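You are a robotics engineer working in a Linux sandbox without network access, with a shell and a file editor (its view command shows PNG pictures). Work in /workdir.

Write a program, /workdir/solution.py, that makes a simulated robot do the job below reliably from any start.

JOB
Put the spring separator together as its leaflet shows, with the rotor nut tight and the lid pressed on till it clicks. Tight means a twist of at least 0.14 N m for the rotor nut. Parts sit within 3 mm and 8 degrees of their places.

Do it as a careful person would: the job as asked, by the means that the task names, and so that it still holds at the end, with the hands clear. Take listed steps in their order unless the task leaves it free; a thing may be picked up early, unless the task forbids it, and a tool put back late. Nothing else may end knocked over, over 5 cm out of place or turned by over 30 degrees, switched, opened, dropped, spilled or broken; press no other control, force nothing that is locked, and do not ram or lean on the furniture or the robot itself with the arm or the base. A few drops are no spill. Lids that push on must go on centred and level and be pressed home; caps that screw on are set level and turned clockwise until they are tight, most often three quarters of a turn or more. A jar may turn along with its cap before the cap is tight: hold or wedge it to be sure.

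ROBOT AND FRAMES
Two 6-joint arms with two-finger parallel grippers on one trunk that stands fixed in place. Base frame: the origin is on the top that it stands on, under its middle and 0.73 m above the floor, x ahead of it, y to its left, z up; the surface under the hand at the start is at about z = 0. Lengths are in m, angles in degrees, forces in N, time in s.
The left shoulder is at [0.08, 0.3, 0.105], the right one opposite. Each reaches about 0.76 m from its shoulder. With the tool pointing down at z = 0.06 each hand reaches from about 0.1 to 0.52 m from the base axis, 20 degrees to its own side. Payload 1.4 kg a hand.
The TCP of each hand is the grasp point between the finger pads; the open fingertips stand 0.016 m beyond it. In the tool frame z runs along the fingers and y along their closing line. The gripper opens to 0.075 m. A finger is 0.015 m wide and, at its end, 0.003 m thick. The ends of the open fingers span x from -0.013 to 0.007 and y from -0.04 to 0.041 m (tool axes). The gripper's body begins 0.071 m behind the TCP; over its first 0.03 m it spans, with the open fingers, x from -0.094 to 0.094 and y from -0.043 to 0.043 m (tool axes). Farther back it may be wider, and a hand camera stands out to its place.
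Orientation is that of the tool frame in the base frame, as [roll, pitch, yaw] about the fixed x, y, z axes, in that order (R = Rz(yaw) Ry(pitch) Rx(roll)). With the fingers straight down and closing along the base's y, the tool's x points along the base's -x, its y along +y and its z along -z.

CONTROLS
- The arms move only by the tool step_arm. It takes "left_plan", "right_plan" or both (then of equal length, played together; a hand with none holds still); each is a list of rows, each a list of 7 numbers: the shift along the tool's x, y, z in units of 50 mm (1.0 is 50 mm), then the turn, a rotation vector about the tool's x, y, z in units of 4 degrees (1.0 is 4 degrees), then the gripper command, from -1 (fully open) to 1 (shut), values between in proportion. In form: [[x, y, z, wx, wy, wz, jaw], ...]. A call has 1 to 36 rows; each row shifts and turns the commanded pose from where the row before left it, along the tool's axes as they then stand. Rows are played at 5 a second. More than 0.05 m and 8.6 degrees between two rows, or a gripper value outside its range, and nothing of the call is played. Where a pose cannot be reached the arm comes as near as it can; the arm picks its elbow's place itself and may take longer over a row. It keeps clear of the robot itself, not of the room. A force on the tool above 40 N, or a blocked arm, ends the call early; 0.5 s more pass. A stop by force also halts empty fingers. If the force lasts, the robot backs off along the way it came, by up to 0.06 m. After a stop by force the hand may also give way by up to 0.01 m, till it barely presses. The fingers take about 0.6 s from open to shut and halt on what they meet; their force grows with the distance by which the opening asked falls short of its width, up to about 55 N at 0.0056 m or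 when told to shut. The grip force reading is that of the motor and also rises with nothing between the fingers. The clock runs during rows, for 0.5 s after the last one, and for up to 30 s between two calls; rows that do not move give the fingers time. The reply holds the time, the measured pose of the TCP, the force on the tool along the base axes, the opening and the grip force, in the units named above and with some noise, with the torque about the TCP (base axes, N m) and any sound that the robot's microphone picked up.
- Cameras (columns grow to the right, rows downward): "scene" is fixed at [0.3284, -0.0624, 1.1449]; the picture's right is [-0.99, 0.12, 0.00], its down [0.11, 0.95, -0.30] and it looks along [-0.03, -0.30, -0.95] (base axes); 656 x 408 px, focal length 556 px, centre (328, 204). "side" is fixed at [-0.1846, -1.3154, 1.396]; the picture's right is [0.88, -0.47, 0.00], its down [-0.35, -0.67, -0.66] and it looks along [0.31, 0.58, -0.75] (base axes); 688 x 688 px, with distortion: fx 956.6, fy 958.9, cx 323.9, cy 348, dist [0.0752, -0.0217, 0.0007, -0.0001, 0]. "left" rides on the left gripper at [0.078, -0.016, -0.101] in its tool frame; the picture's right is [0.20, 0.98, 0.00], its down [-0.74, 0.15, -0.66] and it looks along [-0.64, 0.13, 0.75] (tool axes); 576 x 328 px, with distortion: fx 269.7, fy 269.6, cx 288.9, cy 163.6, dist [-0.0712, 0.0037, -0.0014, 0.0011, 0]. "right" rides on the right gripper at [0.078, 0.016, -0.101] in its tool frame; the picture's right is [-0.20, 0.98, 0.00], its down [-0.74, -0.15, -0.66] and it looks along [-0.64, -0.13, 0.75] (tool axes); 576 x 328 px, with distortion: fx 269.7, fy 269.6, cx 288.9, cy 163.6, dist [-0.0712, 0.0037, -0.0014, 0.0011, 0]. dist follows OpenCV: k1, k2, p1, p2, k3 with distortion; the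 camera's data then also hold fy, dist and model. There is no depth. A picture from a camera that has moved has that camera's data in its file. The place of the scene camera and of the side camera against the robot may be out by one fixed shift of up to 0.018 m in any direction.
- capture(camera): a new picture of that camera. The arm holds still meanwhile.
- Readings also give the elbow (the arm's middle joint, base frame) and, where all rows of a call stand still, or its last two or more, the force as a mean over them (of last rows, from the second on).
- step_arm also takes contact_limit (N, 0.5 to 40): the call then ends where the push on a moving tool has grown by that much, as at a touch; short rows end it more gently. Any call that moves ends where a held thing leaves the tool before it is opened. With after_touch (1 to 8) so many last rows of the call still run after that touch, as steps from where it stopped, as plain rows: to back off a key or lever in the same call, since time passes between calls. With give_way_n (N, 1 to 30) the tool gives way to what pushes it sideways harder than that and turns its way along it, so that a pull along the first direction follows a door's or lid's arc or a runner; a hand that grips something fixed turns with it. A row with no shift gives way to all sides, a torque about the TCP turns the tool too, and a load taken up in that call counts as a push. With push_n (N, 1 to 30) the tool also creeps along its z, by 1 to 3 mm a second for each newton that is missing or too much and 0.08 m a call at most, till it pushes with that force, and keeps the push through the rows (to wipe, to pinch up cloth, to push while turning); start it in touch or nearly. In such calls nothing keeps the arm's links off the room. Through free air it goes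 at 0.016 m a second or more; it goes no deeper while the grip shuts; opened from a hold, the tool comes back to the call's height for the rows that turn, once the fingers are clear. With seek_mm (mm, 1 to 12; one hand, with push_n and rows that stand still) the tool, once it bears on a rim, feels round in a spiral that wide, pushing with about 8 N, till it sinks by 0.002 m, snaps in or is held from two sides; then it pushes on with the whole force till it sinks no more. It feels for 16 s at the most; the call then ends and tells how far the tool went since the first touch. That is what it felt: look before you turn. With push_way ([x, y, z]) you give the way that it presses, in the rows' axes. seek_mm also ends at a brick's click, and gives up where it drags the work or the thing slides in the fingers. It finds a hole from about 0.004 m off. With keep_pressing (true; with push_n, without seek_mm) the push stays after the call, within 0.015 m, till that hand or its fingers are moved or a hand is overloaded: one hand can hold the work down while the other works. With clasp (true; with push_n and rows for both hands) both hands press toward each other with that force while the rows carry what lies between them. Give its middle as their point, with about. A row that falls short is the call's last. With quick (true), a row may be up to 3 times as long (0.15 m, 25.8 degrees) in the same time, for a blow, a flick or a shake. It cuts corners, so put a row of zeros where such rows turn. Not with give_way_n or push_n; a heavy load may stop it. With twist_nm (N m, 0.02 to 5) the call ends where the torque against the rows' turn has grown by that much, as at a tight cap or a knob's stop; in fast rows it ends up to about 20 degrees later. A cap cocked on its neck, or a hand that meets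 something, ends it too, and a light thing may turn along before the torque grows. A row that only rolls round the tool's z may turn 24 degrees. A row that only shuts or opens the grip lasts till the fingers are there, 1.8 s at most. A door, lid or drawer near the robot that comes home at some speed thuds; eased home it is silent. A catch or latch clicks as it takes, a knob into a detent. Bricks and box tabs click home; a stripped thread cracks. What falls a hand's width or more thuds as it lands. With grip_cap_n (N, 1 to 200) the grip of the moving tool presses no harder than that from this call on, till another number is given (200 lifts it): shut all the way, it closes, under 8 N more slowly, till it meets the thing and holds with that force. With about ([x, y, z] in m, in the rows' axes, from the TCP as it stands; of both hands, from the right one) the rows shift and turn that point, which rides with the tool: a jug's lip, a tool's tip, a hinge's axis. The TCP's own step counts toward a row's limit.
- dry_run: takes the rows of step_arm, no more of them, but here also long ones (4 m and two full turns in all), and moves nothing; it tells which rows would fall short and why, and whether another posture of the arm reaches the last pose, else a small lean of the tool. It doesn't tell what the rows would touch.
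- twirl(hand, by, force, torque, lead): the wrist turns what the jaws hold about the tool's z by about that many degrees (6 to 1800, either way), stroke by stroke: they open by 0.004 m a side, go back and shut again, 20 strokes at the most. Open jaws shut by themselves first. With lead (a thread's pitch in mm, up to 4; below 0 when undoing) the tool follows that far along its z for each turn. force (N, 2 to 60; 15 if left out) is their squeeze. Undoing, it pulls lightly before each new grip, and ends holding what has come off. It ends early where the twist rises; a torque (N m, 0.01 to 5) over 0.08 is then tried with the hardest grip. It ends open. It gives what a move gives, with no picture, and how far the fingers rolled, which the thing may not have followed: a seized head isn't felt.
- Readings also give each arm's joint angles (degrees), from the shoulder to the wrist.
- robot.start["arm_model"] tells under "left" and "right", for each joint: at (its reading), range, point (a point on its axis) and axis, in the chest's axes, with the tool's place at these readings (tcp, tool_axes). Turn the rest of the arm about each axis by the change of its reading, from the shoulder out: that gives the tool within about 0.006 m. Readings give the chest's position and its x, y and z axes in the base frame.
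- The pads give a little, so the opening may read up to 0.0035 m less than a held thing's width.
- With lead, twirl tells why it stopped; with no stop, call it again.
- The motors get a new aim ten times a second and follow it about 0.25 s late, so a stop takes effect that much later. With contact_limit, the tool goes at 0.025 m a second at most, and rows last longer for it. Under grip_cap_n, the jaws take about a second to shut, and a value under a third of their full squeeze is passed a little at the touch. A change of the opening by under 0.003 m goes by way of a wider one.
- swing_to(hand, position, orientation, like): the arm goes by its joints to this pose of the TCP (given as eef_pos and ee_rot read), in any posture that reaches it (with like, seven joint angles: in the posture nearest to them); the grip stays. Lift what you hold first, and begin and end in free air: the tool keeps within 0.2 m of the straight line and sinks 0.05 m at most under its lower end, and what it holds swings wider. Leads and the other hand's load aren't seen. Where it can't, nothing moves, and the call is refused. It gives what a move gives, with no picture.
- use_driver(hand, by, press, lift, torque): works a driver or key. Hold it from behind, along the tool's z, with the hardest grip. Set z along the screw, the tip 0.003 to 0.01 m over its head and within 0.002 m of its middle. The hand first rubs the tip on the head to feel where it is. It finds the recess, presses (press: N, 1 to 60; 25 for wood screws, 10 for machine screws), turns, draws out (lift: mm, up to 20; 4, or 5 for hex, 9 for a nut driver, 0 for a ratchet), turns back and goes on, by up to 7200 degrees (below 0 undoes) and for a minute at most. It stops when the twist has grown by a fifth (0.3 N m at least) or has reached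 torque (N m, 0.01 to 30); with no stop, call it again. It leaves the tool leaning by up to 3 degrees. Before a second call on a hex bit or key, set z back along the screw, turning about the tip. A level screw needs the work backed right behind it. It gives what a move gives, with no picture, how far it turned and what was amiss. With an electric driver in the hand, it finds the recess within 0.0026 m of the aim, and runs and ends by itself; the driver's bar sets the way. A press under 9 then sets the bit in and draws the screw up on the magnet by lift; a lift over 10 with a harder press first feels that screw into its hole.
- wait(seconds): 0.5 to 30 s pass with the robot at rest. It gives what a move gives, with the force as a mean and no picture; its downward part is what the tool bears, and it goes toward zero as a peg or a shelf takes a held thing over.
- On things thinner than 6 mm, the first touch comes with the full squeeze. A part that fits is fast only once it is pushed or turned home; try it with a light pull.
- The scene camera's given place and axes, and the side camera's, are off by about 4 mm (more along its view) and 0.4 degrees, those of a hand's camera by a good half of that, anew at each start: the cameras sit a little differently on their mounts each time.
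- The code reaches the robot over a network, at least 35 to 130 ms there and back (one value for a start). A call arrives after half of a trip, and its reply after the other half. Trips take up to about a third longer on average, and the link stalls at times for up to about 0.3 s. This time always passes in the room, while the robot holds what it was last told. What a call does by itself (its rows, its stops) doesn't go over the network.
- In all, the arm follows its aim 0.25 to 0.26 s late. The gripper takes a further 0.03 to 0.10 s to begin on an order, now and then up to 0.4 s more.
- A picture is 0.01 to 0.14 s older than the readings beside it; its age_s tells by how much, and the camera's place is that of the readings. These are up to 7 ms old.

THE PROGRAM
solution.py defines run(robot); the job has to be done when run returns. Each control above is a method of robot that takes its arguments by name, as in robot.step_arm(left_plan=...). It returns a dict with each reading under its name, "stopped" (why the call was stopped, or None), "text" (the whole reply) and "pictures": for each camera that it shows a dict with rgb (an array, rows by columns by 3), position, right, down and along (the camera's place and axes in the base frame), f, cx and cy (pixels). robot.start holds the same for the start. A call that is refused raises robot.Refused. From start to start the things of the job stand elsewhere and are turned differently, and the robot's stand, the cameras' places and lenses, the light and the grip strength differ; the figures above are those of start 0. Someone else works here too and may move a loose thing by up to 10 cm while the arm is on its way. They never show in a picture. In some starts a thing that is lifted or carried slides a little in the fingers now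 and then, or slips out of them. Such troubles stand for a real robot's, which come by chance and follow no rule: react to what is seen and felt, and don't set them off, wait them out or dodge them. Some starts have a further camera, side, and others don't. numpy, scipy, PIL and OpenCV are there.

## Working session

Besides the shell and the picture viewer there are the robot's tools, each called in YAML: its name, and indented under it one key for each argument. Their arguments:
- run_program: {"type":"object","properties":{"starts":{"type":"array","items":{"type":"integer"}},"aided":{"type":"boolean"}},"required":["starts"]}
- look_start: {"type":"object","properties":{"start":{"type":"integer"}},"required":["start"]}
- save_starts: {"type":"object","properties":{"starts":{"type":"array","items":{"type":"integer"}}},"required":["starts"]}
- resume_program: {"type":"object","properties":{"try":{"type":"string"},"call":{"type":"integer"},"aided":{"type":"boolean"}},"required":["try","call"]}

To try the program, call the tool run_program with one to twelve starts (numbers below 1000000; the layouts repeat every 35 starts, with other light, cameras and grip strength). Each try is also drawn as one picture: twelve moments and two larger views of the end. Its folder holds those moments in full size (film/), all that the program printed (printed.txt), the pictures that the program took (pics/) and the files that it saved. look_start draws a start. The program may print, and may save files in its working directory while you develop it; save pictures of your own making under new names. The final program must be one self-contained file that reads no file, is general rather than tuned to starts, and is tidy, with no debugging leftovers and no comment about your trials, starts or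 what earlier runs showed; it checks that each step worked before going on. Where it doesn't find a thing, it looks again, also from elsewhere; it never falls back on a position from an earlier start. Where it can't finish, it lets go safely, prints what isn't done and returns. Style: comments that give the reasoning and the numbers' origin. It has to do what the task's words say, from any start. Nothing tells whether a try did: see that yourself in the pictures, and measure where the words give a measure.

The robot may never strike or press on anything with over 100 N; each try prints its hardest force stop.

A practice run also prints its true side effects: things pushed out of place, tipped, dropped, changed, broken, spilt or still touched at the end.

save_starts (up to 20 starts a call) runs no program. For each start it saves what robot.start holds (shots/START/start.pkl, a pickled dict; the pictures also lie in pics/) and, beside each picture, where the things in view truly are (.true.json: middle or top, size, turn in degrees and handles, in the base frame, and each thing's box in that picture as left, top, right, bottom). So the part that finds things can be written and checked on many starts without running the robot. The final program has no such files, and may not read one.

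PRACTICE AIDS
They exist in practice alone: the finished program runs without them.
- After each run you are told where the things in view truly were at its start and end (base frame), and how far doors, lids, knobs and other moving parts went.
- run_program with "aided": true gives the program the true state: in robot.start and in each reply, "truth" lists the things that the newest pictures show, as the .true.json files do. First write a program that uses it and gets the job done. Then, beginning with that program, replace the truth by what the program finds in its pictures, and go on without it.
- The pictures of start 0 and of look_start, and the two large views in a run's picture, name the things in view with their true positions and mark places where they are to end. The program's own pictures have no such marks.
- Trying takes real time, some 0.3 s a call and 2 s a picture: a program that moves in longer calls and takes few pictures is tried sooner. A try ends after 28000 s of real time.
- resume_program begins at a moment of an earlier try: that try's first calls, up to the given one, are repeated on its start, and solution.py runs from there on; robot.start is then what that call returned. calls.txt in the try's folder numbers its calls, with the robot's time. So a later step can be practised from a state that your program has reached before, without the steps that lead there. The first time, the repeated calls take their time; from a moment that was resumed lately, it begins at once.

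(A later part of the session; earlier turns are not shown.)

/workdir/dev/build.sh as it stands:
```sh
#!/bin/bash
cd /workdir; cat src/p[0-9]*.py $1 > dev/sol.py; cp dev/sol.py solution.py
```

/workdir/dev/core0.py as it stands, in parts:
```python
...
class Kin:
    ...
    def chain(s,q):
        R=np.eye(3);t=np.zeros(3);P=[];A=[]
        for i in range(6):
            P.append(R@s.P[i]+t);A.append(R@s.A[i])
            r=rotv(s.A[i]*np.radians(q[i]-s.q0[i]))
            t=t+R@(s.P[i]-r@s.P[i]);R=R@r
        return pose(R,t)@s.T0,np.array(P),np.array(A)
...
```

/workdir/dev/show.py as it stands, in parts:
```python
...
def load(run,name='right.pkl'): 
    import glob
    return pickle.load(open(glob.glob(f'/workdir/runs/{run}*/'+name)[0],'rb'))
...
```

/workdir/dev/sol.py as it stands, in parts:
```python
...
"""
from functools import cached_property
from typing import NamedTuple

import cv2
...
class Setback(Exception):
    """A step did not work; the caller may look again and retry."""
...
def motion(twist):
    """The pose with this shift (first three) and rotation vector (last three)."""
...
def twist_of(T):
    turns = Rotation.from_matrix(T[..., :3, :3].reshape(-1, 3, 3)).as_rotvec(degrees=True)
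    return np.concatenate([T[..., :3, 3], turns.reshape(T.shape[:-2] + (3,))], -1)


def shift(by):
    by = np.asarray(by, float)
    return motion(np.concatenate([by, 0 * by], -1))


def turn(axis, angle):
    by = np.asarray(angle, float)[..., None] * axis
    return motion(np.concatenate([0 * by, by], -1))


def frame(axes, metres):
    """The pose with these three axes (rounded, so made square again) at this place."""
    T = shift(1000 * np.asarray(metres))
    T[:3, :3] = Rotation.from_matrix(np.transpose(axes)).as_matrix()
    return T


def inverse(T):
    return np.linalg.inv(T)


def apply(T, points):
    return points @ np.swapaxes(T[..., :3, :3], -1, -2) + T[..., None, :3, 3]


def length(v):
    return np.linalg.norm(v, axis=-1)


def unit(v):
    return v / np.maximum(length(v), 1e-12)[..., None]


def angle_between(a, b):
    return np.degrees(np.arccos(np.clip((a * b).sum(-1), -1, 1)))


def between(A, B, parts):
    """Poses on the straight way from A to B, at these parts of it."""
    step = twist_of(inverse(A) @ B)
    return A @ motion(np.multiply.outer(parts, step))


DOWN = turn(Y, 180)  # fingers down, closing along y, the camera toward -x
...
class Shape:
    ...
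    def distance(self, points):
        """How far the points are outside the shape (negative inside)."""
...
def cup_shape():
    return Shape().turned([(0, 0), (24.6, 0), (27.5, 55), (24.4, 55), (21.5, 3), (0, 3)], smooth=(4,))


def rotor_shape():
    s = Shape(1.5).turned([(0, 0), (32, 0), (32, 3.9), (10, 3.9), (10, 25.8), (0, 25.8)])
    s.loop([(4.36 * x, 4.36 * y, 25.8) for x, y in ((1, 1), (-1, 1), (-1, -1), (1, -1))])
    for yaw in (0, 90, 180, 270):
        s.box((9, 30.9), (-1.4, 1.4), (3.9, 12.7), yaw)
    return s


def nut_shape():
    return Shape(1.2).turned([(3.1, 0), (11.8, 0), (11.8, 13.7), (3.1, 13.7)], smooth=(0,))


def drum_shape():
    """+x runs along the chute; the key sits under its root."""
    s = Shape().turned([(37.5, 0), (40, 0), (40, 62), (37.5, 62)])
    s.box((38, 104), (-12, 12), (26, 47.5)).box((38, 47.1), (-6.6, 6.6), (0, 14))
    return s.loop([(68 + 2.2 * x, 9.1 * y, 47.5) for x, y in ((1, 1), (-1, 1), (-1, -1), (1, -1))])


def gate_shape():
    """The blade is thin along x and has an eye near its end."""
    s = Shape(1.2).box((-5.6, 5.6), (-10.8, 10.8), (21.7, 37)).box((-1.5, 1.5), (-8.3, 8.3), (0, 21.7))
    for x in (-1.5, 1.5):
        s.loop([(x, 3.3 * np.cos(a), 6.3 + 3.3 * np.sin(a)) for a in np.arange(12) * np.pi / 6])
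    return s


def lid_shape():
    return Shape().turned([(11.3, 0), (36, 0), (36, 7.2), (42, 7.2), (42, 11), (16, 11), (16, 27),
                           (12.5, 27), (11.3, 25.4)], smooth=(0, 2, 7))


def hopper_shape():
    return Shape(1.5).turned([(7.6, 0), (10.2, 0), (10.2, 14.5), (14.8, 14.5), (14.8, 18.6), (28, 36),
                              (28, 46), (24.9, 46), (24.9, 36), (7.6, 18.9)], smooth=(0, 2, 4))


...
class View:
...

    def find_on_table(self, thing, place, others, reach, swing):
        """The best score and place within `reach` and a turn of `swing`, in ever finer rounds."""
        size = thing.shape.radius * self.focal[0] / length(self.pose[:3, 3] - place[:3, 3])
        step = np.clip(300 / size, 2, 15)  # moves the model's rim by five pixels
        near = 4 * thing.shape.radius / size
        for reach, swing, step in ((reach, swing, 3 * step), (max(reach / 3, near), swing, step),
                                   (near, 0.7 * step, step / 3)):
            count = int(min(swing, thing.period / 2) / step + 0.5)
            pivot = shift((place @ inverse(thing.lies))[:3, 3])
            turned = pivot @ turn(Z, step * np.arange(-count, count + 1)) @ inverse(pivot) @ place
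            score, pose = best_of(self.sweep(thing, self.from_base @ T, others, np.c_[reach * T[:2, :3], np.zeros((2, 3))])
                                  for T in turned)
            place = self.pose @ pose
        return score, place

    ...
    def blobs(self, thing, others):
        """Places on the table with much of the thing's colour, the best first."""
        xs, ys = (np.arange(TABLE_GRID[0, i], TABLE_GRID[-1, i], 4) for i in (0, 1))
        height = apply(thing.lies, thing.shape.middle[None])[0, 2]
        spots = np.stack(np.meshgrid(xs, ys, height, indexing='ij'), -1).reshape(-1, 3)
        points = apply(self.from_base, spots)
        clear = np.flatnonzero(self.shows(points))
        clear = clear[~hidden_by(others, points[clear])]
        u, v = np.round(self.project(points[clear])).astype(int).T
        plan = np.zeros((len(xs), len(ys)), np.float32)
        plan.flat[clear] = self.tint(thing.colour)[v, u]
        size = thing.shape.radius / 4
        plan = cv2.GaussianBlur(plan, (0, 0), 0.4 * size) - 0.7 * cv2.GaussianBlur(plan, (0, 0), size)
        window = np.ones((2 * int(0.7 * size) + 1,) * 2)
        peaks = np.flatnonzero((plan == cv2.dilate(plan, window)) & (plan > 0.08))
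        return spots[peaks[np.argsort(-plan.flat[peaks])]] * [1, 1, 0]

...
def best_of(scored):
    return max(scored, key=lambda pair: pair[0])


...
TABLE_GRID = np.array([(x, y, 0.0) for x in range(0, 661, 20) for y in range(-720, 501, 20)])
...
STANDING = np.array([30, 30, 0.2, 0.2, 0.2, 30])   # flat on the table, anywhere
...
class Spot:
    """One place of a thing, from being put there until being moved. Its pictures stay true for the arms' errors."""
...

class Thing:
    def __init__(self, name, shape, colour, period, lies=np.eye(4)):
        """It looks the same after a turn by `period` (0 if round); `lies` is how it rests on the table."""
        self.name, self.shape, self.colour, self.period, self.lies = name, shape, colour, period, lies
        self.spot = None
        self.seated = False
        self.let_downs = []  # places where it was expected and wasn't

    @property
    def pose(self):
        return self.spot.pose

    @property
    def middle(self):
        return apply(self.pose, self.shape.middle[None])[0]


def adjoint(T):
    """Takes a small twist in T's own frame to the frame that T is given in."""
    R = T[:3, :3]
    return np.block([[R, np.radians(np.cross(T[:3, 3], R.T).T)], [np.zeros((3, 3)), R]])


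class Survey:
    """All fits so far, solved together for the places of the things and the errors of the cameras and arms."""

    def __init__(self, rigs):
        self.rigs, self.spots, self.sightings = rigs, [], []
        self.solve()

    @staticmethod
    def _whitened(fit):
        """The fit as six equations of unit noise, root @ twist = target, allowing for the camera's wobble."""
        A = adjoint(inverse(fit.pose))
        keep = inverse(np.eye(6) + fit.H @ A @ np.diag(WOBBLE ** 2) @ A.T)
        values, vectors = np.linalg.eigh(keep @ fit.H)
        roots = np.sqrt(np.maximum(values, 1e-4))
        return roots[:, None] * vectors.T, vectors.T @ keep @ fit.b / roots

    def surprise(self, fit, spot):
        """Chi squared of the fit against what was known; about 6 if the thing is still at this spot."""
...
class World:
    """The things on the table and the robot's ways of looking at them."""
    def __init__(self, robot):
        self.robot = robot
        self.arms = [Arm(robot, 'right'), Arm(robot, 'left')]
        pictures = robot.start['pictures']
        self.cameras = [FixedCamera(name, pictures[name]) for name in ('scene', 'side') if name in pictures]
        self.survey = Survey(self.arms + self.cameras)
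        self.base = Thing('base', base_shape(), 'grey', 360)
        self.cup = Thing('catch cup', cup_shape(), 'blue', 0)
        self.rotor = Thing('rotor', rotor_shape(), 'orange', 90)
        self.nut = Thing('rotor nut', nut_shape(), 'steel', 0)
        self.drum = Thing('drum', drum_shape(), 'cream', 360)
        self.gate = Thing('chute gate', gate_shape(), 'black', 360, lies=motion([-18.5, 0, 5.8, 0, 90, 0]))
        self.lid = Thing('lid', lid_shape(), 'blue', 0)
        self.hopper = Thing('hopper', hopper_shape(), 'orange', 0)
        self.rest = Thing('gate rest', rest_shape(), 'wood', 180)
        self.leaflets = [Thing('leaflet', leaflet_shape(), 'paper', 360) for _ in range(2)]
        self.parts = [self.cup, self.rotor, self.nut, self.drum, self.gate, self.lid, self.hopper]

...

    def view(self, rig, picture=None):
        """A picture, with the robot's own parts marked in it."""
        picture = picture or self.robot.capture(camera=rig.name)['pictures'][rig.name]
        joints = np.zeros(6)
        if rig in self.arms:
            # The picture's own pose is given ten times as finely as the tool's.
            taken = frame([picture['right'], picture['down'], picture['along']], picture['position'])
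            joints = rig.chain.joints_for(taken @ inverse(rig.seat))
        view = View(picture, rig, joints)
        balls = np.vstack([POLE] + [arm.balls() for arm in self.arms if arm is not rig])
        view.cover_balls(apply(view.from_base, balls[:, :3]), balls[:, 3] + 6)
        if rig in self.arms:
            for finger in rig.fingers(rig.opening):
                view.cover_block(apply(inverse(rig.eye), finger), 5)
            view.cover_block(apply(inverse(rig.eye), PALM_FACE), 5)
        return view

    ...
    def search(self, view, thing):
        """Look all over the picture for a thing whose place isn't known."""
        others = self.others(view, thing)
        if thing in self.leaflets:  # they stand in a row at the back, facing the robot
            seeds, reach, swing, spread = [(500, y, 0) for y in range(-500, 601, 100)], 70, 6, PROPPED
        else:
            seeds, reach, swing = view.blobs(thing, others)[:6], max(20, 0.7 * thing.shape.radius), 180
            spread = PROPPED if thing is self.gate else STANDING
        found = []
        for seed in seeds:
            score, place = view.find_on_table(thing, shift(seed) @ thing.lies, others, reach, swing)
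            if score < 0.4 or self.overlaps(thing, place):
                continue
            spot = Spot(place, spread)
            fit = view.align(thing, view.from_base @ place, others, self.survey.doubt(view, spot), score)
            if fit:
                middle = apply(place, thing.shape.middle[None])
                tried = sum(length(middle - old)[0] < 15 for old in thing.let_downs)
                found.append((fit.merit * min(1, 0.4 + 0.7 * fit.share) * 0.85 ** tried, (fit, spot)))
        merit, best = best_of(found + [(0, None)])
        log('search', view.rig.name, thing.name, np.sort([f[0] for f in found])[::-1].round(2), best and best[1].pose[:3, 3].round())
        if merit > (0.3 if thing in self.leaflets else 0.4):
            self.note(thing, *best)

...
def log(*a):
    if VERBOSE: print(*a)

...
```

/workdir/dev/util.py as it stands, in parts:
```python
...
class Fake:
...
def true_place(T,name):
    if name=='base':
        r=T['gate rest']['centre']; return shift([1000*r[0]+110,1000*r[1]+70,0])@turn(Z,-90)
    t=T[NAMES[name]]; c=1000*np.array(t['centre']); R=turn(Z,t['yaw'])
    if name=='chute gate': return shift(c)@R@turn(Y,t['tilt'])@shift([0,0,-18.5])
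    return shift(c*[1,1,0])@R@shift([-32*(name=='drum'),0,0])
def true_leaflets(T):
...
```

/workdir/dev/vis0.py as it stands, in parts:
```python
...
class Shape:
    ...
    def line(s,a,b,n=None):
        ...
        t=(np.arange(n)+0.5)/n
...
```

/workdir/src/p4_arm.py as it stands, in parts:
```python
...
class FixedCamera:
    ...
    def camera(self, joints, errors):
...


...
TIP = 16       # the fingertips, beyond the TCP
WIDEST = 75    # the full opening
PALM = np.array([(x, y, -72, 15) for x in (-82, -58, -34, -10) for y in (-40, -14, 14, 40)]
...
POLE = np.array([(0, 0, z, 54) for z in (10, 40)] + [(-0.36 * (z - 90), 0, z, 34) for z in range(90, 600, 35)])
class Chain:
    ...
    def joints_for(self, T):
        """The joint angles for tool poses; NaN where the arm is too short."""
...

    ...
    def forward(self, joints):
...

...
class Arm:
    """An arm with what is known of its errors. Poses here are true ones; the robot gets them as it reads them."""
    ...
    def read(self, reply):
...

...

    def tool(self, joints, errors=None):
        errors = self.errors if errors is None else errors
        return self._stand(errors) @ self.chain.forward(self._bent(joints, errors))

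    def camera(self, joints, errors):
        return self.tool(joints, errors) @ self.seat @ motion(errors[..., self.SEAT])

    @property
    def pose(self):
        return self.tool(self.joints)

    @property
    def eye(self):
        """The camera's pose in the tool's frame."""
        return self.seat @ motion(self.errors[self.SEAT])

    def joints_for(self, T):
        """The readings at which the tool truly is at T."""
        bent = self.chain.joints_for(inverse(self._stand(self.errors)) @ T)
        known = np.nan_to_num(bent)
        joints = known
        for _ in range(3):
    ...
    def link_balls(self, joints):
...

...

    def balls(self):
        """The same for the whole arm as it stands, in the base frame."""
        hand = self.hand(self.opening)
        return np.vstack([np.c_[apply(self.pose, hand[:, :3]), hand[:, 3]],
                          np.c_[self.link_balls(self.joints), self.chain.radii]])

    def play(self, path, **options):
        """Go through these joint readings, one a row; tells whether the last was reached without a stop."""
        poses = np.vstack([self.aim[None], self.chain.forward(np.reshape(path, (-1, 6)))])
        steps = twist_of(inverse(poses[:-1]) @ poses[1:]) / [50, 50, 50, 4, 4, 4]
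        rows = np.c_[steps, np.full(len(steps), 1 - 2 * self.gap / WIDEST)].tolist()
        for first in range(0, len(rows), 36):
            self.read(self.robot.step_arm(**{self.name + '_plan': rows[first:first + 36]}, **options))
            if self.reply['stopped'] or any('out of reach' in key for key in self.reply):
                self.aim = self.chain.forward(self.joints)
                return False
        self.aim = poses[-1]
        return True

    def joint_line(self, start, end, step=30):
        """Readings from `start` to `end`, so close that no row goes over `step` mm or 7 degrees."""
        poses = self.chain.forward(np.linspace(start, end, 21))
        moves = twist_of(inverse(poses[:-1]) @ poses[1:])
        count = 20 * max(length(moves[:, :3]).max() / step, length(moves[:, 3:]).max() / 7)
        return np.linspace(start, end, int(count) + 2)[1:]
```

View /workdir/dev/m.png

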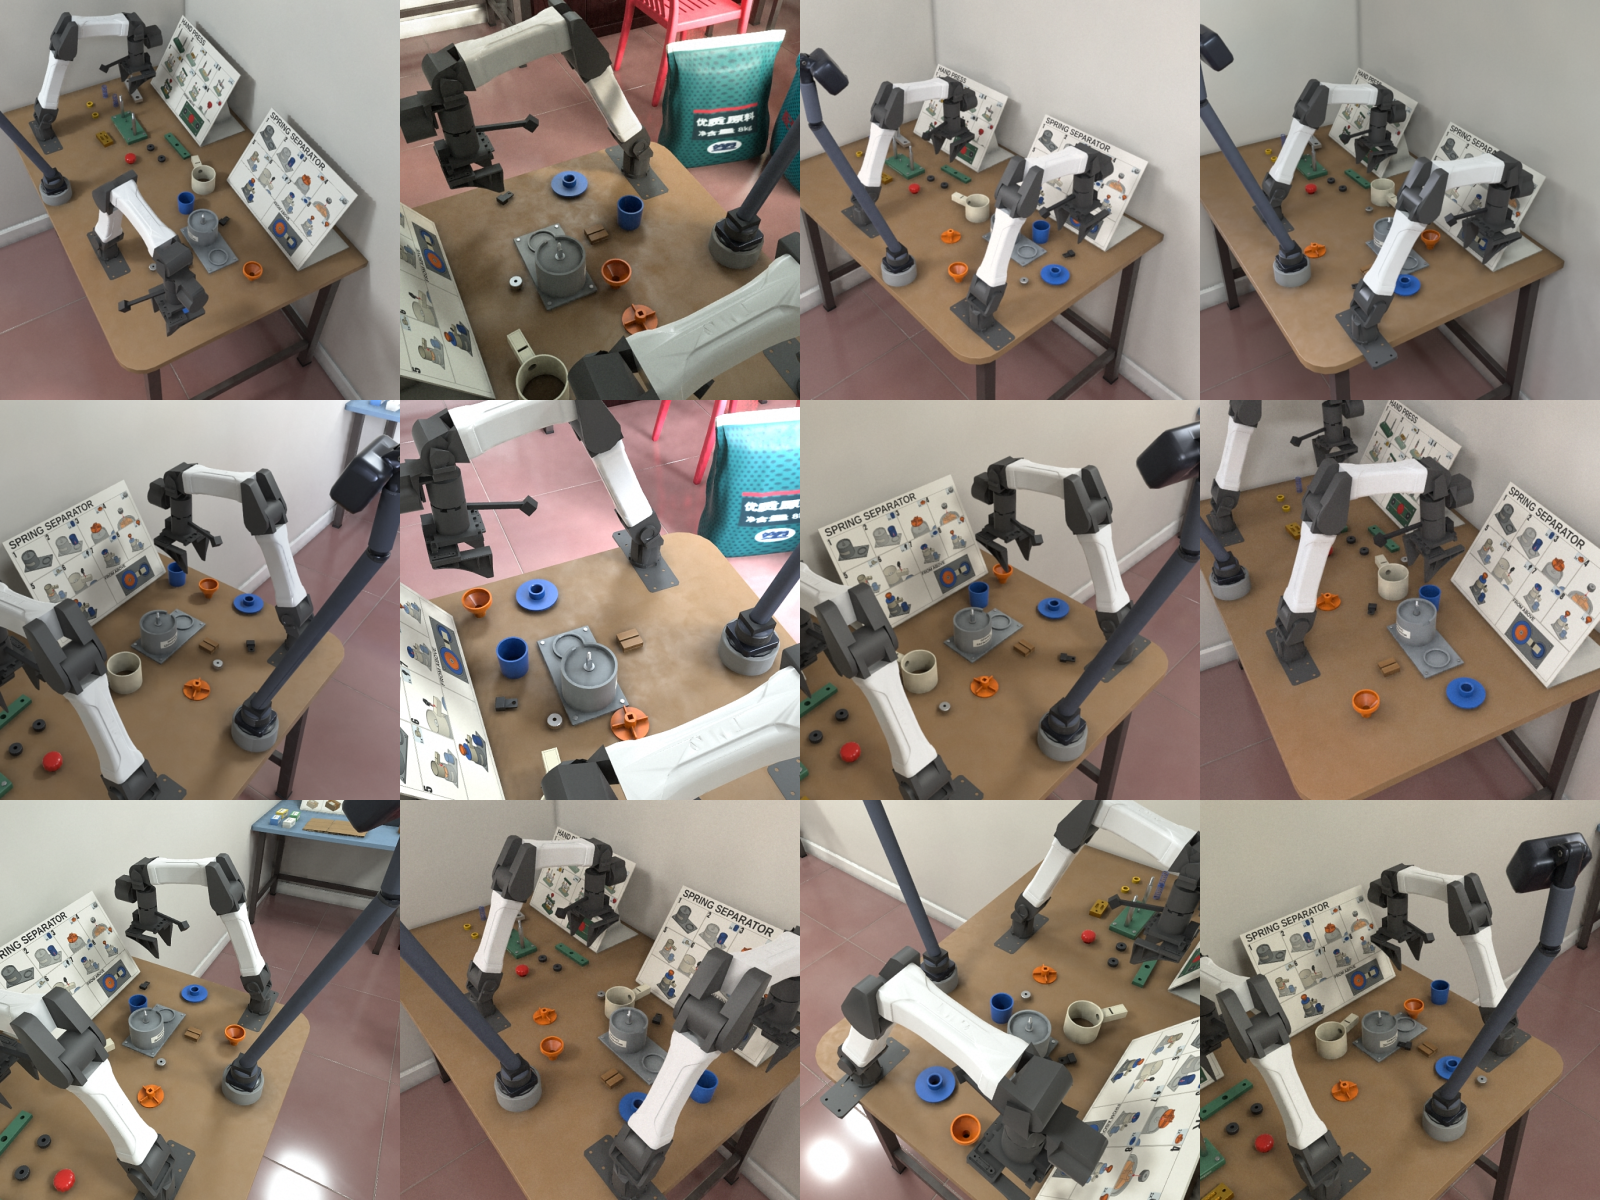

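```bash
cd /workdir; python3 - <<'E'
import re
p='src/p4_arm.py'; s=open(p).read()
s=s.replace('''    @property
    def eye(self):''','''    @property
    def told(self):
        """Where the tool would be if the soft joints didn't trail their command."""
        return self.tool(self.chain.joints_for(self.aim))

    @property
    def eye(self):''')
s=s.replace('''        poses = np.vstack([self.aim[None], self.chain.forward(np.reshape(path, (-1, 6)))])
''','''        path = np.reshape(path, (-1, 6))
        if self.chain.margin(path).min() < -1:
            raise Setback('the %s arm does not reach that far' % self.name)
        poses = np.vstack([self.aim[None], self.chain.forward(path)])
''')
s=s.replace('''    def joint_line(self, start''','''    def line(self, goal, step=6, **options):
        """Tell the tool to go straight to a pose, by `step` mm (or degrees) a row at most."""
        told = self.told
        count = int(length(twist_of(inverse(told) @ goal).reshape(2, 3)).max() / step) + 1
        return self.play(self.joints_for(between(told, goal, np.arange(1, count + 1) / count)), **options)

    def settle(self, goal, within=0.8):
        """Go to a pose in free air, and take out what the joints trail by."""
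        self.line(goal)
        for _ in range(6):
            miss = twist_of(inverse(self.pose) @ goal)
            if length(miss[:3]) < within:
                return
            self.line(self.told @ motion(0.8 * miss))

    def jaws(self, gap, **options):
        self.gap = gap
        self.play([self.chain.joints_for(self.aim)] * 3, **options)

    def joint_line(self, start''')
open(p,'w').write(s)

p='src/p5_world.py'; s=open(p).read()
a=s.index('class Thing:'); b=s.index('def adjoint')
s=s[:a]+'''class Thing:
    def __init__(self, name, shape, colour, period, rests=(np.eye(4),)):
        """It looks the same after a turn by `period` (0 if round); `rests` are the ways it can lie on the table."""
        self.name, self.shape, self.colour, self.period, self.rests = name, shape, colour, period, rests
        self.spot = None
        self.seated = False
        self.let_downs = []  # places where it was expected and wasn't

    @property
    def pose(self):
        return self.spot.pose

    @property
    def middle(self):
        return apply(self.pose, self.shape.middle[None])[0]


class Part(Thing):
    """A thing to be fitted: how it is held, and where it goes."""

    def held(self, width, middles, depths, yaws=(0,), asides=(0,)):
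        """The pads close across `width` on faces with these middles, the fingertips `depths` beyond them."""
        choices = list(product(range(len(middles)), yaws, np.arange(-135, 136, 7.5), depths, asides))
        which, yaws, leans, deep, aside = np.transpose(choices)
        poses = (shift(np.array(middles)[which.astype(int)]) @ turn(Z, yaws) @ turn(Y, leans) @ DOWN
                 @ shift(np.c_[aside - TIP_MIDDLE, 0 * deep, deep - TIP]))
        # The fingers have to miss the rest of the part, open or shut, even when 1.5 mm too deep.
        fingers = np.vstack(Arm.fingers(width + 2) + Arm.fingers(width + 16)) + 1.5 * Z
        points = apply(poses, fingers[fingers[:, 2] > -45]).astype(np.float32)
        free = self.shape.distance(points.reshape(-1, 3)).reshape(len(poses), -1).min(1) > 0.3
        self.width, self.gap = width, min(width + 16, WIDEST)
        self.grasps = poses[free]
        self.grasp_costs = (2 * (max(depths) - deep) + np.abs(aside) + 2 * which)[free]
        return self

    def fitted(self, carrier, at, entries, over):
        """Its foot comes to lie `at` in the carrier's frame. It comes straight down from `over` mm
        higher, and has to be on its mark at each of the heights `entries`."""
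        self.carrier, self.seat, self.entries, self.over = carrier, shift(at), entries, over
        return self

    @property
    def place(self):
        return self.carrier.pose @ self.seat

    @property
    def turns(self):
        """The turns about its axis that make no difference."""
        return turn(Z, np.arange(0, 360, self.period or 15))


'''+s[b:]
open(p,'w').write(s)

p='src/p1_math.py'; s=open(p).read()
s=s.replace('from functools import cached_property\n','from functools import cached_property\nfrom itertools import product\n')
open(p,'w').write(s)

p='src/p4_arm.py'; s=open(p).read()
s=s.replace("WIDEST = 75    # the full opening","TIP_MIDDLE = -2.5  # their middle, along the tool's x\nWIDEST = 75    # the full opening")
open(p,'w').write(s)

p='src/p3_view.py'; s=open(p).read()
s=s.replace('''    def find_on_table(self, thing, place, others, reach, swing):
        """The best score and place within `reach` and a turn of `swing`, in ever finer rounds."""
''','''    def find_on_table(self, thing, seed, lies, others, reach, swing):
        """The best score and place within `reach` of the seed and a turn of `swing`, in ever finer rounds."""
        place, period = shift(seed) @ lies, thing.period if abs(lies[2, 2]) > 0.99 else 360
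''')
s=s.replace("min(swing, thing.period / 2)","min(swing, period / 2)").replace("inverse(thing.lies))[:3, 3])","inverse(lies))[:3, 3])")
s=s.replace("apply(thing.lies, thing.shape.middle[None])","apply(thing.rests[0], thing.shape.middle[None])")
open(p,'w').write(s)

p='src/p6_look.py'; s=open(p).read()
a=s.index("        self.cup = Thing"); b=s.index("        self.rest = Thing")
s=s[:a]+'''        self.cup = Part('catch cup', cup_shape(), 'blue', 0)
        self.rotor = Part('rotor', rotor_shape(), 'orange', 90)
        self.nut = Part('rotor nut', nut_shape(), 'steel', 0)
        self.drum = Part('drum', drum_shape(), 'cream', 360)
        self.gate = Part('chute gate', gate_shape(), 'black', 180, [motion([-18.5, 0, 5.8, 0, 90, 0])])
        self.lid = Part('lid', lid_shape(), 'blue', 0)
        self.hopper = Part('hopper', hopper_shape(), 'orange', 0)
        self.cup.held(55, [(0, 0, 50)], (10, 6)).fitted(self.base, (98, 0, 5.5), (6.5,), 25)
        self.rotor.held(20, [(0, 0, 19.5)], (7, 5, 3), yaws=range(0, 90, 15)).fitted(self.base, (0, 0, 73), (36, 22), 48)
        self.nut.held(23.6, [(0, 0, 7)], (4.5, 3)).fitted(self.base, (0, 0, 99), (10,), 22)
        self.drum.held(24, [(x, 0, 37) for x in (62, 72, 88)], (7,), yaws=(0, 180)).fitted(self.base, (0, 0, 70), (8,), 54)
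        self.gate.held(21.6, [(0, 0, 29.3)], (3.5, 2, 0.5, -1), asides=(-1, 0, 1)).fitted(self.drum, (68, 0, 25.8), (21.7,), 40)
        self.lid.held(32, [(0, 0, 20)], (6, 4, 2)).fitted(self.drum, (0, 0, 54.8), (7.2,), 22)
        self.hopper.held(56, [(0, 0, 41)], (8, 5)).fitted(self.lid, (0, 0, 12.5), (14.5,), 27)
'''+s[b:]
s=s.replace("view.find_on_table(thing, shift(seed) @ thing.lies, others, reach, swing)","view.find_on_table(thing, seed, thing.rests[0], others, reach, swing)")
open(p,'w').write(s)
E
cat > src/p7_plan.py <<'E'
# ---------------------------------------------------------------- getting about

ROOMY = 40     # clearances beyond this are all the same
CRUISE = 72    # a hand travels this high: over the tallest loose part (62), wherever it has been moved to
BACK = 45      # the hand stops this far short of a part, to look at it
RISE = 30      # and lifts it this far straight up
DRAWN_IN = np.array([-35, 115, 75, 90])  # shoulder, elbow and wrist with the hand high and near the arm's foot


class Planner:
    """Finds postures and ways that keep an arm clear of everything known."""

    def __init__(self, world):
        self.world = world

    def clearance(self, arm, joints, gap=None, skip=(), snug=False):
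        """For each posture, the least distance of the arm from anything else; with no `gap`, as it is, load and all.

        The table and what is assembled are known so well that with `snug` a
        millimetre from them counts as 3.5.
        """
        hand = arm.outside() if gap is None else arm.hand(gap)
        links, fixed = arm.link_balls(joints), arm.chain.carriers < 2
        points = np.concatenate([apply(arm.tool(joints), hand[:, :3]), links[:, ~fixed]], 1).astype(np.float32)
        radii = np.broadcast_to(np.r_[hand[:, 3], arm.chain.radii[~fixed]], points.shape[:2])
        scale = np.where(snug & (radii == 0), 3.5, 1)
        room = np.minimum(scale * (points[..., 2] - radii), ROOMY)
        for thing in self.world.things:
            if thing in skip:
                continue
            shape, local = thing.shape, apply(inverse(thing.pose).astype(np.float32), points)
            padding = radii + 8 * (thing in self.world.leaflets)  # these are seen only from afar
            near = np.maximum(shape.low - local, local - shape.high).max(-1) - padding < room
            apart = shape.distance(local[near]) - padding[near]
            room[near] = np.minimum(room[near], apart * (scale[near] if thing.seated else 1))
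        room = room.min(1)
        # The robot itself: the post, the other arm, and this arm's own foot and upper arm.
        some = (radii[0] > 0) | (np.arange(radii.shape[1]) % 8 == 0)
        balls = np.vstack([POLE] + [other.balls()[-len(other.body) - len(other.chain.radii):]
                                    for other in self.world.arms if other is not arm])
        apart = length(points[:, some, None] - balls[:, :3]) - balls[:, 3] - radii[:, some, None]
        some[len(hand):] = False
        own = length(points[:, some, None] - links[:, None, fixed]) - arm.chain.radii[fixed] - radii[:, some, None]
        return np.minimum(room, np.minimum(apart.min((1, 2)), own.min((1, 2))))

    def way(self, arm, goal):
        """The readings, row by row, of a clear way to the goal: straight if it can be, else raised or drawn in."""
        start = arm.chain.joints_for(arm.aim)
        hand = arm.outside()
        raised = [np.array([0, -lift, 0, 0, 0, 0]) for lift in (0, 8, 18, 32)]
        routes = [[start, start + a, goal + b, goal] for a in raised for b in raised]
        routes += [[start, start + a, np.r_[start[0], DRAWN_IN, start[5]], np.r_[goal[0], DRAWN_IN, goal[5]], goal + b, goal]
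                   for a in raised[:3] for b in raised[:3]]
        routes = [route for route in routes if arm.chain.margin(np.array(route[1:-1])).min() > -1]
        routes.sort(key=lambda route: np.abs(np.diff(route, axis=0)[:, :4]).max(1).sum())
        best = (-np.inf, None)
        for route in routes:
            path = np.vstack([start] + [arm.joint_line(a, b, 15) for a, b in zip(route, route[1:])])
            tools = arm.tool(path)
            gone = np.r_[0, np.cumsum(length(np.diff(tools[:, :3, 3], axis=0)))]

            def spare(have, wanted, slope):
                """Near its ends a way can't have much more than they have."""
                ramp = np.minimum(have[0] + slope * gone, have[-1] + slope * (gone[-1] - gone)) - 3
                return (have - np.minimum(wanted, ramp)).min()

            low = spare((apply(tools, hand[:, :3])[..., 2] - hand[:, 3]).min(1), CRUISE, 0.5) / 4
            if low > best[0]:
                best = best_of([best, (min(low, spare(self.clearance(arm, path), 25, 0.3)), route)])
            if best[0] >= 0:
                break
        log('way', arm.name, '%.1f' % best[0], best[1] and (len(best[1]), best[1][0][1] - best[1][1][1], best[1][-1][1] - best[1][-2][1]))
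        if best[0] < -10:
            raise Setback('there is no clear way for the %s arm' % arm.name)
        route = best[1]
        return np.vstack([arm.joint_line(a, b) for a, b in zip(route, route[1:])] + [goal])

    def vantages(self, arm, target, distance, least=20):
        """Postures from which the hand's camera has the target between the picture's edge and the fingertips."""
        heading = np.degrees(np.arctan2(*(target - arm.foot)[1::-1]))
        leans = motion([(0, 0, 0, aside, -out, 0) for out in (-15, 0, 15, 30, 45, 60) for aside in (-20, 0, 20)])
        turns = turn(Z, heading) @ leans[:, None] @ turn(Z, np.arange(-120, 121, 20)) @ DOWN
        spot = apply(arm.eye, distance * unit(np.array([[0, -0.3, 1]])))[0]
        joints = arm.joints_for((shift(target) @ turns @ shift(-spot)).reshape(-1, 4, 4))
        joints = joints[arm.chain.margin(joints) > 3]
        eyes, tips = arm.camera(joints, arm.errors)[:, :3, 3], arm.tool(joints)[:, :3, 3]
        joints = joints[(angle_between(unit(eyes - target), Z) < 55) & (tips[:, 2] > CRUISE + TIP)]
        return joints[self.clearance(arm, joints) > least] if len(joints) else joints

    def free_spots(self, part):
        """Places on the table with room for the part and a hand, the best first. Around the base there is table."""
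        world = self.world
        spots = TABLE_GRID[(length(TABLE_GRID - world.base.middle * [1, 1, 0]) < 220) & (TABLE_GRID[:, 0] > 130)]
        room = np.full(len(spots), np.inf)
        for thing in world.things:
            if thing is not part:
                low = thing.shape.points[apply(thing.pose, thing.shape.points)[:, 2] < 150]
                room = np.minimum(room, length(spots[:, None, :2] - apply(thing.pose, low[::3])[:, :2]).min(1))
                room[thing.shape.distance(apply(inverse(thing.pose), spots + 3 * Z)) < 0] = 0
        room -= length(part.shape.high[:2] - part.shape.middle[:2]).clip(20, 80)
        merit = np.minimum(room, 60) - 0.15 * np.abs(length(spots - world.main.foot) - 340)
        best = []
        for spot in spots[np.argsort(-merit)][room[np.argsort(-merit)] > 10]:
            if all(length(spot - other) > 70 for other in best):
                best.append(spot)
        return best[:5]


class Station:
    """The ways in which an arm can hold a part at one place: by each grasp, at each turn that makes no difference."""

    def __init__(self, planner, arm, part, place, rise, grasps=None):
        self.planner, self.arm, self.part, self.place, self.rise = planner, arm, part, place, rise
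        self.tools = place @ part.turns @ (part.grasps if grasps is None else grasps)[:, None]
        self.rough = np.full(self.tools.shape[:2], np.inf)
        hand = arm.hand(part.gap)
        # Fingers that point down, more or less, and stay off the table.
        upright = self.tools[..., 2, 2] < -0.4
        upright[upright] = (self.tools[upright][:, 2] @ np.c_[hand[:, :3], np.ones(len(hand))].T - hand[:, 3]).min(1) > 0.7
        if upright.any():
            tools = self.tools[upright]
            margin = arm.chain.margin(arm.joints_for(self.stops(tools))).min(1)
            awkward = 0.1 * angle_between(tools[:, :3, 2], -Z) + 0.3 * np.abs(90 - angle_between(tools[:, :3, 1], Z))
            self.rough[upright] = np.where(margin > 2.5, 40 / np.clip(margin, 1, 20) + awkward, np.inf)
        self.known = {}

    def stops(self, tools):
        """Each pose, with the hand drawn back from it and with the part lifted from it."""
        drawn = tools[:, None] @ shift(np.outer([0, 0.3, 1], -BACK * Z))
        return np.concatenate([drawn, shift(np.outer([0.4, 1], self.rise * Z)) @ tools[:, None]], 1)

    def best(self, grasp):
        """The cost of the best turn for this grasp, clearance included, and that turn's number."""
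        if grasp not in self.known:
            costs = self.rough[grasp].copy()
            able = np.isfinite(costs)
            joints = self.arm.joints_for(self.stops(self.tools[grasp, able])).reshape(-1, 6)
            room = self.planner.clearance(self.arm, joints, self.part.gap, [self.part], True).reshape(able.sum(), -1).min(1)
            costs[able] += np.where(room > 2.5, 60 / np.clip(room, 1, 20), np.inf)
            self.known[grasp] = costs.min(), costs.argmin()
        return self.known[grasp]

    def bounds(self, goal):
        """For each grasp, the least that it can cost to take the part from here to the goal."""
        return self.part.grasp_costs + self.rough.min(1) + goal.rough.min(1) + 6

    def carry(self, goal):
        """The least cost of taking the part from here to the goal, and the tool's pose for picking it up."""
        bounds, best = self.bounds(goal), (np.inf, None)
        for grasp in np.argsort(bounds):
            if bounds[grasp] >= best[0] - 3:
                break
            cost, pick = self.best(grasp)
            if cost < np.inf:
                cost += self.part.grasp_costs[grasp] + goal.best(grasp)[0]
                if cost < best[0]:
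                    best = cost, self.tools[grasp, pick]
        return best
E
python3 - <<'E'
p='/workdir/src/p4_arm.py'; s=open(p).read()
s=s.replace('''    def balls(self):''','''    def outside(self):
        """The same for the hand as it is, with its load."""
        if not self.load:
            return self.hand(self.gap)
        points = apply(self.grip, self.load.shape.points[::6])
        return np.vstack([np.c_[points, np.zeros(len(points))], self.hand(self.load.width)])

    def balls(self):''')
s=s.replace('''        """The same for the whole arm as it stands, in the base frame."""''','''        """Balls for the whole arm as it stands, in the base frame."""''')
open(p,'w').write(s)
p='/workdir/src/p6_look.py'; s=open(p).read()
s=s.replace('''    def view(self, rig, picture=None):''','''    @property
    def main(self):
        """The arm that does the fitting; the other only fetches what that one can't reach."""
        return min(self.arms, key=lambda arm: length(arm.foot - self.base.middle))

    def view(self, rig, picture=None):''')
s=s.replace("""        self.cup = Part(""","""        self.base.seated = True
        self.cup = Part(""",1)
open(p,'w').write(s)
E
cat > dev/t7.py <<'E'
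from util import *
import sol; sol.VERBOSE=False
def truth_world(i):
    w=World(Fake(i)); T=true_things(i)
    w.base.spot=Spot(true_place(T,'base'),STANDING)
    for t in w.parts+[w.rest]:
        try: t.spot=Spot(true_place(T,t.name),STANDING)
        except KeyError: print('missing',t.name)
    for l,P in zip(w.leaflets,true_leaflets(T)): l.spot=Spot(P,STANDING)
    for a in w.arms: a.joints=np.r_[0,DRAWN_IN,0]; a.aim=a.chain.forward(a.joints)
    return w
if __name__=='__main__':
  for i in map(int,sys.argv[1:]):
    t=time.time(); w=truth_world(i); P=Planner(w); out=[]; t1=time.time()
    for p in w.parts:
        goal=Station(P,w.main,p,p.place,p.over); here=Station(P,w.main,p,p.pose,RISE)
        c,T=here.carry(goal)
        out.append('%s %s'%(p.name[-5:],'%.0f/%.0f'%(c,angle_between(T[:3,2],-Z)) if T is not None else '--(%d,%d)'%(np.isfinite(here.rough).sum(),np.isfinite(goal.rough).sum())))
        p.spot=Spot(p.place,STANDING); p.seated=True
    print(i,' | '.join(out),'%.1f %.1f'%(t1-t,time.time()-t1),flush=True)
  print([len(p.grasps) for p in w.parts])
E
dev/build.sh; export OMP_NUM_THREADS=1 OPENBLAS_NUM_THREADS=1; cd dev; (python3 t7.py $(seq 0 17) > /tmp/a.txt 2>&1 &  python3 t7.py $(seq 18 34) > /tmp/b.txt 2>&1; wait); cat /tmp/a.txt /tmp/b.txt
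```

```text
0 h cup 11/0 | rotor 13/7 | r nut 19/8 | drum 16/23 |  gate --(76,171) | lid 19/23 | opper 16/22 0.9 1.5
1 h cup 11/0 | rotor 13/15 | r nut 21/15 | drum 18/38 |  gate --(87,172) | lid 19/23 | opper 16/30 0.8 1.4
2 h cup 12/0 | rotor 13/15 | r nut 20/15 | drum --(10,46) |  gate --(64,171) | lid 19/23 | opper 16/30 0.7 1.2
3 h cup 13/15 | rotor 13/15 | r nut 24/23 | drum 18/38 |  gate --(167,159) | lid 19/23 | opper 16/30 0.7 1.0
4 h cup 13/8 | rotor 13/15 | r nut 20/15 | drum --(11,46) |  gate 33/30 | lid 19/23 | opper 16/30 0.7 1.1
5 h cup 11/0 | rotor 20/30 | r nut 21/8 | drum 17/30 |  gate --(52,159) | lid 19/23 | opper 16/30 0.7 1.9
6 h cup 12/0 | rotor 13/15 | r nut 20/15 | drum --(9,46) |  gate --(104,171) | lid 19/23 | opper 16/30 0.7 1.0
7 h cup 11/0 | rotor 13/8 | r nut 19/8 | drum 16/23 |  gate 46/30 | lid 19/22 | opper 16/22 0.7 1.3
8 h cup 11/0 | rotor 13/15 | r nut 20/15 | drum --(17,41) |  gate --(180,159) | lid 19/23 | opper 16/30 0.7 1.5
9 h cup 11/0 | rotor 16/30 | r nut 27/23 | drum --(11,41) |  gate --(52,159) | lid 19/23 | opper 16/30 0.7 1.1
10 h cup 11/0 | rotor 18/30 | r nut 20/15 | drum --(8,41) |  gate --(52,159) | lid 19/23 | opper 16/30 0.7 1.1
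11 h cup 11/0 | rotor 13/15 | r nut 19/8 | drum 16/23 |  gate --(124,180) | lid 19/23 | opper 18/23 0.6 1.4
12 h cup 12/0 | rotor 13/15 | r nut 21/8 | drum 15/23 |  gate 31/30 | lid 19/22 | opper 16/30 0.7 2.1
13 h cup 12/0 | rotor 14/15 | r nut 20/15 | drum 16/23 |  gate --(76,171) | lid 19/23 | opper 16/30 0.7 1.0
14 h cup 21/53 | rotor 13/15 | r nut 20/15 | drum 24/38 |  gate 31/30 | lid 19/23 | opper 16/30 0.7 1.6
15 h cup 13/15 | rotor 13/15 | r nut --(0,214) | drum --(4,46) |  gate --(112,171) | lid 19/22 | opper 16/30 0.7 0.7
16 h cup 13/15 | rotor 14/23 | r nut 21/15 | drum 32/38 |  gate --(171,176) | lid 19/23 | opper 16/30 0.6 1.1
17 h cup 11/0 | rotor 16/15 | r nut 20/15 | drum 16/23 |  gate 29/30 | lid 19/22 | opper 16/30 0.7 1.2
[74, 147, 74, 137, 444, 43, 74]
18 h cup 12/0 | rotor 13/8 | r nut 19/8 | drum 24/15 |  gate --(96,0) | lid 19/23 | opper 16/30 0.8 1.4
19 h cup 11/0 | rotor 14/22 | r nut 21/8 | drum --(20,41) |  gate --(113,99) | lid 19/23 | opper 16/23 0.7 1.4
20 h cup 12/0 | rotor 14/8 | r nut 19/8 | drum --(20,17) |  gate --(144,0) | lid 19/23 | opper 18/23 0.7 1.3
21 h cup 13/7 | rotor 15/23 | r nut 23/15 | drum --(7,45) |  gate 29/30 | lid 19/22 | opper 16/30 0.7 2.0
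22 h cup 13/0 | rotor 13/15 | r nut 19/8 | drum --(16,39) |  gate --(179,89) | lid 19/22 | opper 16/30 0.7 1.5
23 h cup 13/15 | rotor 13/15 | r nut 22/8 | drum 17/30 |  gate 31/30 | lid 21/15 | opper 16/30 0.8 1.9
24 h cup 12/8 | rotor 13/15 | r nut 22/15 | drum --(10,41) |  gate --(64,99) | lid 19/23 | opper 19/23 0.7 1.4
25 h cup 11/0 | rotor 13/8 | r nut 21/8 | drum 21/15 |  gate --(40,0) | lid 19/23 | opper 16/22 0.8 1.7
26 h cup 13/15 | rotor 13/15 | r nut 21/8 | drum 17/30 |  gate 31/30 | lid 19/23 | opper 16/30 0.8 1.9
27 h cup 12/0 | rotor 13/15 | r nut 21/15 | drum 16/23 |  gate 29/30 | lid 19/23 | opper 23/45 0.8 1.6
28 h cup 11/0 | rotor 13/15 | r nut 20/15 | drum --(12,41) |  gate --(196,159) | lid 19/22 | opper --(277,113) 0.8 3.0
29 h cup 11/0 | rotor 13/8 | r nut 19/8 | drum 20/15 |  gate --(150,0) | lid 19/22 | opper 16/23 0.7 1.3
30 h cup 12/0 | rotor 13/15 | r nut 20/15 | drum 16/23 |  gate --(100,171) | lid 19/22 | opper 16/30 0.8 1.3
31 h cup 12/8 | rotor 17/15 | r nut 20/15 | drum 25/37 |  gate --(104,159) | lid 20/30 | opper 16/30 0.8 1.4
32 h cup 13/15 | rotor 13/15 | r nut 21/15 | drum 19/23 |  gate --(96,175) | lid 19/22 | opper 16/30 0.8 1.1
33 h cup 11/0 | rotor 13/8 | r nut 19/8 | drum 23/23 |  gate --(195,0) | lid 19/22 | opper 16/23 0.7 1.7
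34 h cup 11/0 | rotor 13/15 | r nut 20/15 | drum --(10,41) |  gate --(198,159) | lid 19/23 | opper 16/30 0.7 1.4
[74, 147, 74, 137, 444, 43, 74]
```

```bash
cd /workdir/dev; export OMP_NUM_THREADS=1 OPENBLAS_NUM_THREADS=1; cat > t8.py <<'E'
from t7 import *
for i in (18,20,19,1,16):
    w=truth_world(i); a=w.main
    for p in w.parts[:4]: p.spot=Spot(p.place,STANDING); p.seated=True
    g=w.gate; P=Planner(w)
    print(i,w.base.pose[:2,3])
    for yaw in (0,180):
      for lean in (-52,-45,-37,0,37,45,52):
        G=shift([0,0,29.3])@turn(Z,yaw)@turn(Y,lean)@DOWN@shift([2.5,0,-15.5])
        T=g.place@G
        J=a.joints_for(np.array([T,shift(28*Z)@T,T@shift(-25*Z)]))
        print('  ',yaw,lean,J[1].round(),a.chain.margin(J).round(),P.clearance(a,np.nan_to_num(J),g.gap,[g],True).round(1))
E
python3 t8.py
```

```text
18 [ 348. -282.]
   0 -52 [ 13.  10.  93.  93. 140. 111.] [ 1. -5. -7.] [24.9 34.  27.9]
   0 -45 [ 10.   7.  93.  90. 134. 104.] [ 5. -2. -3.] [25.5 40.  39.1]
   0 -37 [  5.   5.  92.  87. 127.  97.] [8. 1. 1.] [26.4 40.  40. ]
   0 0 [-18.   7.  87.  86.  90.  72.] [9. 2. 3.] [34.4 40.  40. ]
   0 37 [-34.  23.  82.  97.  60.  50.] [ -3.  -9. -10.] [26.5 40.  40. ]
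   0 45 [-36.  27.  82. 101.  55.  44.] [ -7. -13. -14.] [25.2 40.  40. ]
   0 52 [-37.  31.  81. 105.  51.  39.] [-11. -17. -17.] [23.8 40.  40. ]
   180 -52 [ -30.   23.   79.  112.   47. -133.] [-17. -24. -24.] [25. 40. 40.]
   180 -45 [ -27.   19.   80.  106.   51. -126.] [-12. -18. -18.] [25.6 40.  40. ]
   180 -37 [ -24.   14.   82.  101.   57. -119.] [ -6. -13. -13.] [26.5 40.  40. ]
   180 0 [ -2.   4.  90.  85.  90. -92.] [9. 3. 3.] [34.5 40.  40. ]
   180 37 [ 18.  10.  98.  85. 125. -68.] [9. 3. 3.] [-4.4 29.4 28. ]
   180 45 [ 21.  14.  99.  87. 131. -62.] [8. 1. 1.] [-3.6  2.  16.1]
   180 52 [ 22.  17. 100.  89. 137. -56.] [ 5. -1. -2.] [-11.7  -0.9  -2.8]
20 [ 348. -182.]
   0 -52 [ 30.  23.  79. 112. 133. 133.] [-17. -24. -24.] [24.9 33.9 27.7]
   0 -45 [ 27.  19.  80. 106. 129. 126.] [-12. -18. -18.] [25.4 40.  38.9]
   0 -37 [ 24.  14.  82. 101. 123. 119.] [ -6. -13. -13.] [26.3 40.  40. ]
   0 0 [ 2.  4. 90. 85. 90. 92.] [9. 3. 3.] [34.4 40.  40. ]
   0 37 [-18.  10.  98.  85.  55.  68.] [9. 3. 3.] [26.4 40.  40. ]
   0 45 [-21.  14.  99.  87.  49.  62.] [8. 1. 1.] [25.2 40.  40. ]
   0 52 [-22.  17. 100.  89.  43.  56.] [ 5. -1. -2.] [23.7 40.  40. ]
   180 -52 [ -13.   10.   93.   93.   40. -111.] [ 1. -5. -7.] [24.9 40.  40. ]
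   180 -45 [ -10.    7.   93.   90.   46. -104.] [ 5. -2. -3.] [25.5 40.  40. ]
   180 -37 [ -5.   5.  92.  87.  53. -96.] [8. 1. 1.] [26.4 40.  40. ]
   180 0 [ 18.   7.  87.  86.  90. -72.] [9. 2. 3.] [34.4 40.  40. ]
   180 37 [ 34.  23.  82.  97. 120. -50.] [ -3.  -9. -10.] [-4.4 29.3 27.9]
   180 45 [ 36.  27.  82. 101. 125. -44.] [ -7. -13. -14.] [-3.5  1.9 16. ]
   180 52 [ 37.  32.  81. 105. 129. -39.] [-11. -17. -18.] [-11.8  -1.1  -2.9]
19 [ 348. -132.]
   0 -52 [ 37.  31.  67. 119. 129. 141.] [-25. -31. -32.] [24.9 34.  27.8]
   0 -45 [ 35.  26.  70. 114. 126. 134.] [-19. -26. -26.] [25.5 40.  39. ]
   0 -37 [ 32.  21.  73. 107. 121. 128.] [-12. -19. -19.] [26.4 40.  40. ]
   0 0 [ 12.   5.  89.  86.  90. 102.] [9. 2. 3.] [34.4 40.  40. ]
   0 37 [ -8.   6. 102.  78.  53.  80.] [17. 10. 10.] [26.4 40.  40. ]
   0 45 [-11.   9. 105.  78.  46.  74.] [16. 10.  9.] [25.2 40.  40. ]
   0 52 [-13.  11. 106.  79.  40.  69.] [15.  9.  8.] [23.8 40.  40. ]
   180 -52 [ -4.   5.  98.  81.  38. -96.] [13.  7.  5.] [24.9 40.  40. ]
   180 -45 [  0.   3.  97.  80.  45. -90.] [15.  8.  7.] [25.5 40.  40. ]
   180 -37 [  5.   3.  94.  79.  53. -84.] [15.  9.  8.] [26.4 40.  40. ]
   180 0 [ 26.  12.  82.  87.  90. -64.] [8. 1. 2.] [34.4 40.  40. ]
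   180 37 [ 40.  31.  71. 104. 117. -43.] [-10. -16. -17.] [-4.4 29.3 28. ]
   180 45 [ 42.  36.  69. 109. 122. -38.] [-15. -21. -22.] [-3.6  2.  16.1]
   180 52 [ 43.  40.  67. 113. 125. -33.] [-19. -25. -26.] [-11.7  -0.9  -2.8]
1 [348. -82.]
   0 -52 [ 43.  41.  51. 129. 125. 146.] [-34. -41. -42.] [25.  33.5 27.8]
   0 -45 [ 41.  36.  55. 122. 122. 141.] [-27. -34. -34.] [25.5 40.  39. ]
   0 -37 [ 38.  30.  61. 114. 118. 135.] [-19. -26. -26.] [26.4 40.  40. ]
   0 0 [ 21.   9.  86.  86.  90. 111.] [7. 2. 3.] [34.4 40.  40. ]
   0 37 [  1.   3. 105.  70.  53.  92.] [24. 18. 17.] [26.3 40.  40. ]
   0 45 [ -2.   5. 109.  68.  45.  88.] [26. 20. 19.] [25.1 40.  40. ]
   0 52 [ -4.   7. 111.  67.  38.  84.] [28. 21. 19.] [23.8 40.  40. ]
   180 -52 [  6.   2. 102.  69.  38. -80.] [26. 19. 17.] [24.9 40.  40. ]
   180 -45 [ 10.   2.  99.  70.  46. -76.] [25. 18. 17.] [25.5 40.  40. ]
   180 -37 [ 14.   3.  95.  72.  54. -72.] [23. 16. 16.] [26.4 40.  40. ]
   180 0 [ 34.  17.  74.  88.  90. -56.] [ 7. -0.  1.] [34.4 40.  40. ]
   180 37 [ 45.  42.  54. 113. 115. -38.] [-18. -25. -26.] [-4.3 29.3 28. ]
   180 45 [ 47.  48.  50. 119. 119. -33.] [-24. -31. -33.] [-3.6  2.  16.1]
   180 52 [ 48.  52.  47. 124. 122. -29.] [-30. -36. -40.] [-11.7  -1.   -2.8]
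16 [348. -32.]
   0 -52 [ 48.  nan  nan  nan 122. 151.] [-47. -99. -99.] [24.8 40.  40. ]
   0 -45 [ 46.  52.  27. 137. 119. 146.] [-37. -49. -99.] [25.4 40.  40. ]
   0 -37 [ 44.  42.  41. 124. 116. 140.] [-27. -36. -38.] [26.3 40.  40. ]
   0 0 [ 29.  13.  80.  87.  90. 119.] [-1. -1. -1.] [34.4 40.  40. ]
   0 37 [ 11.   3. 106.  63.  54. 104.] [14. 14. 18.] [26.5 40.  40. ]
   0 45 [  8.   3. 111.  58.  46. 102.] [16. 16. 21.] [25.3 40.  40. ]
   0 52 [  6.   3. 115.  54.  38. 100.] [18. 18. 24.] [23.8 40.  40. ]
   180 -52 [ 16.   1. 104.  56.  41. -65.] [38. 32. 30.] [25. 40. 40.]
   180 -45 [ 19.   2.  99.  61.  48. -64.] [34. 27. 27.] [25.6 40.  40. ]
   180 -37 [ 23.   5.  93.  66.  56. -62.] [29. 22. 23.] [26.5 40.  40. ]
   180 0 [ 40.  25.  64.  91.  90. -50.] [ 4. -3. -2.] [34.4 40.  40. ]
   180 37 [ 50.  nan  nan  nan 113. -34.] [-31. -99. -99.] [-4.4 40.  40. ]
   180 45 [ 51.  nan  nan  nan 116. -30.] [-99. -99. -99.] [40. 40. 40.]
   180 52 [ 52.  nan  nan  nan 119. -26.] [-99. -99. -99.] [40. 40. 40.]
```

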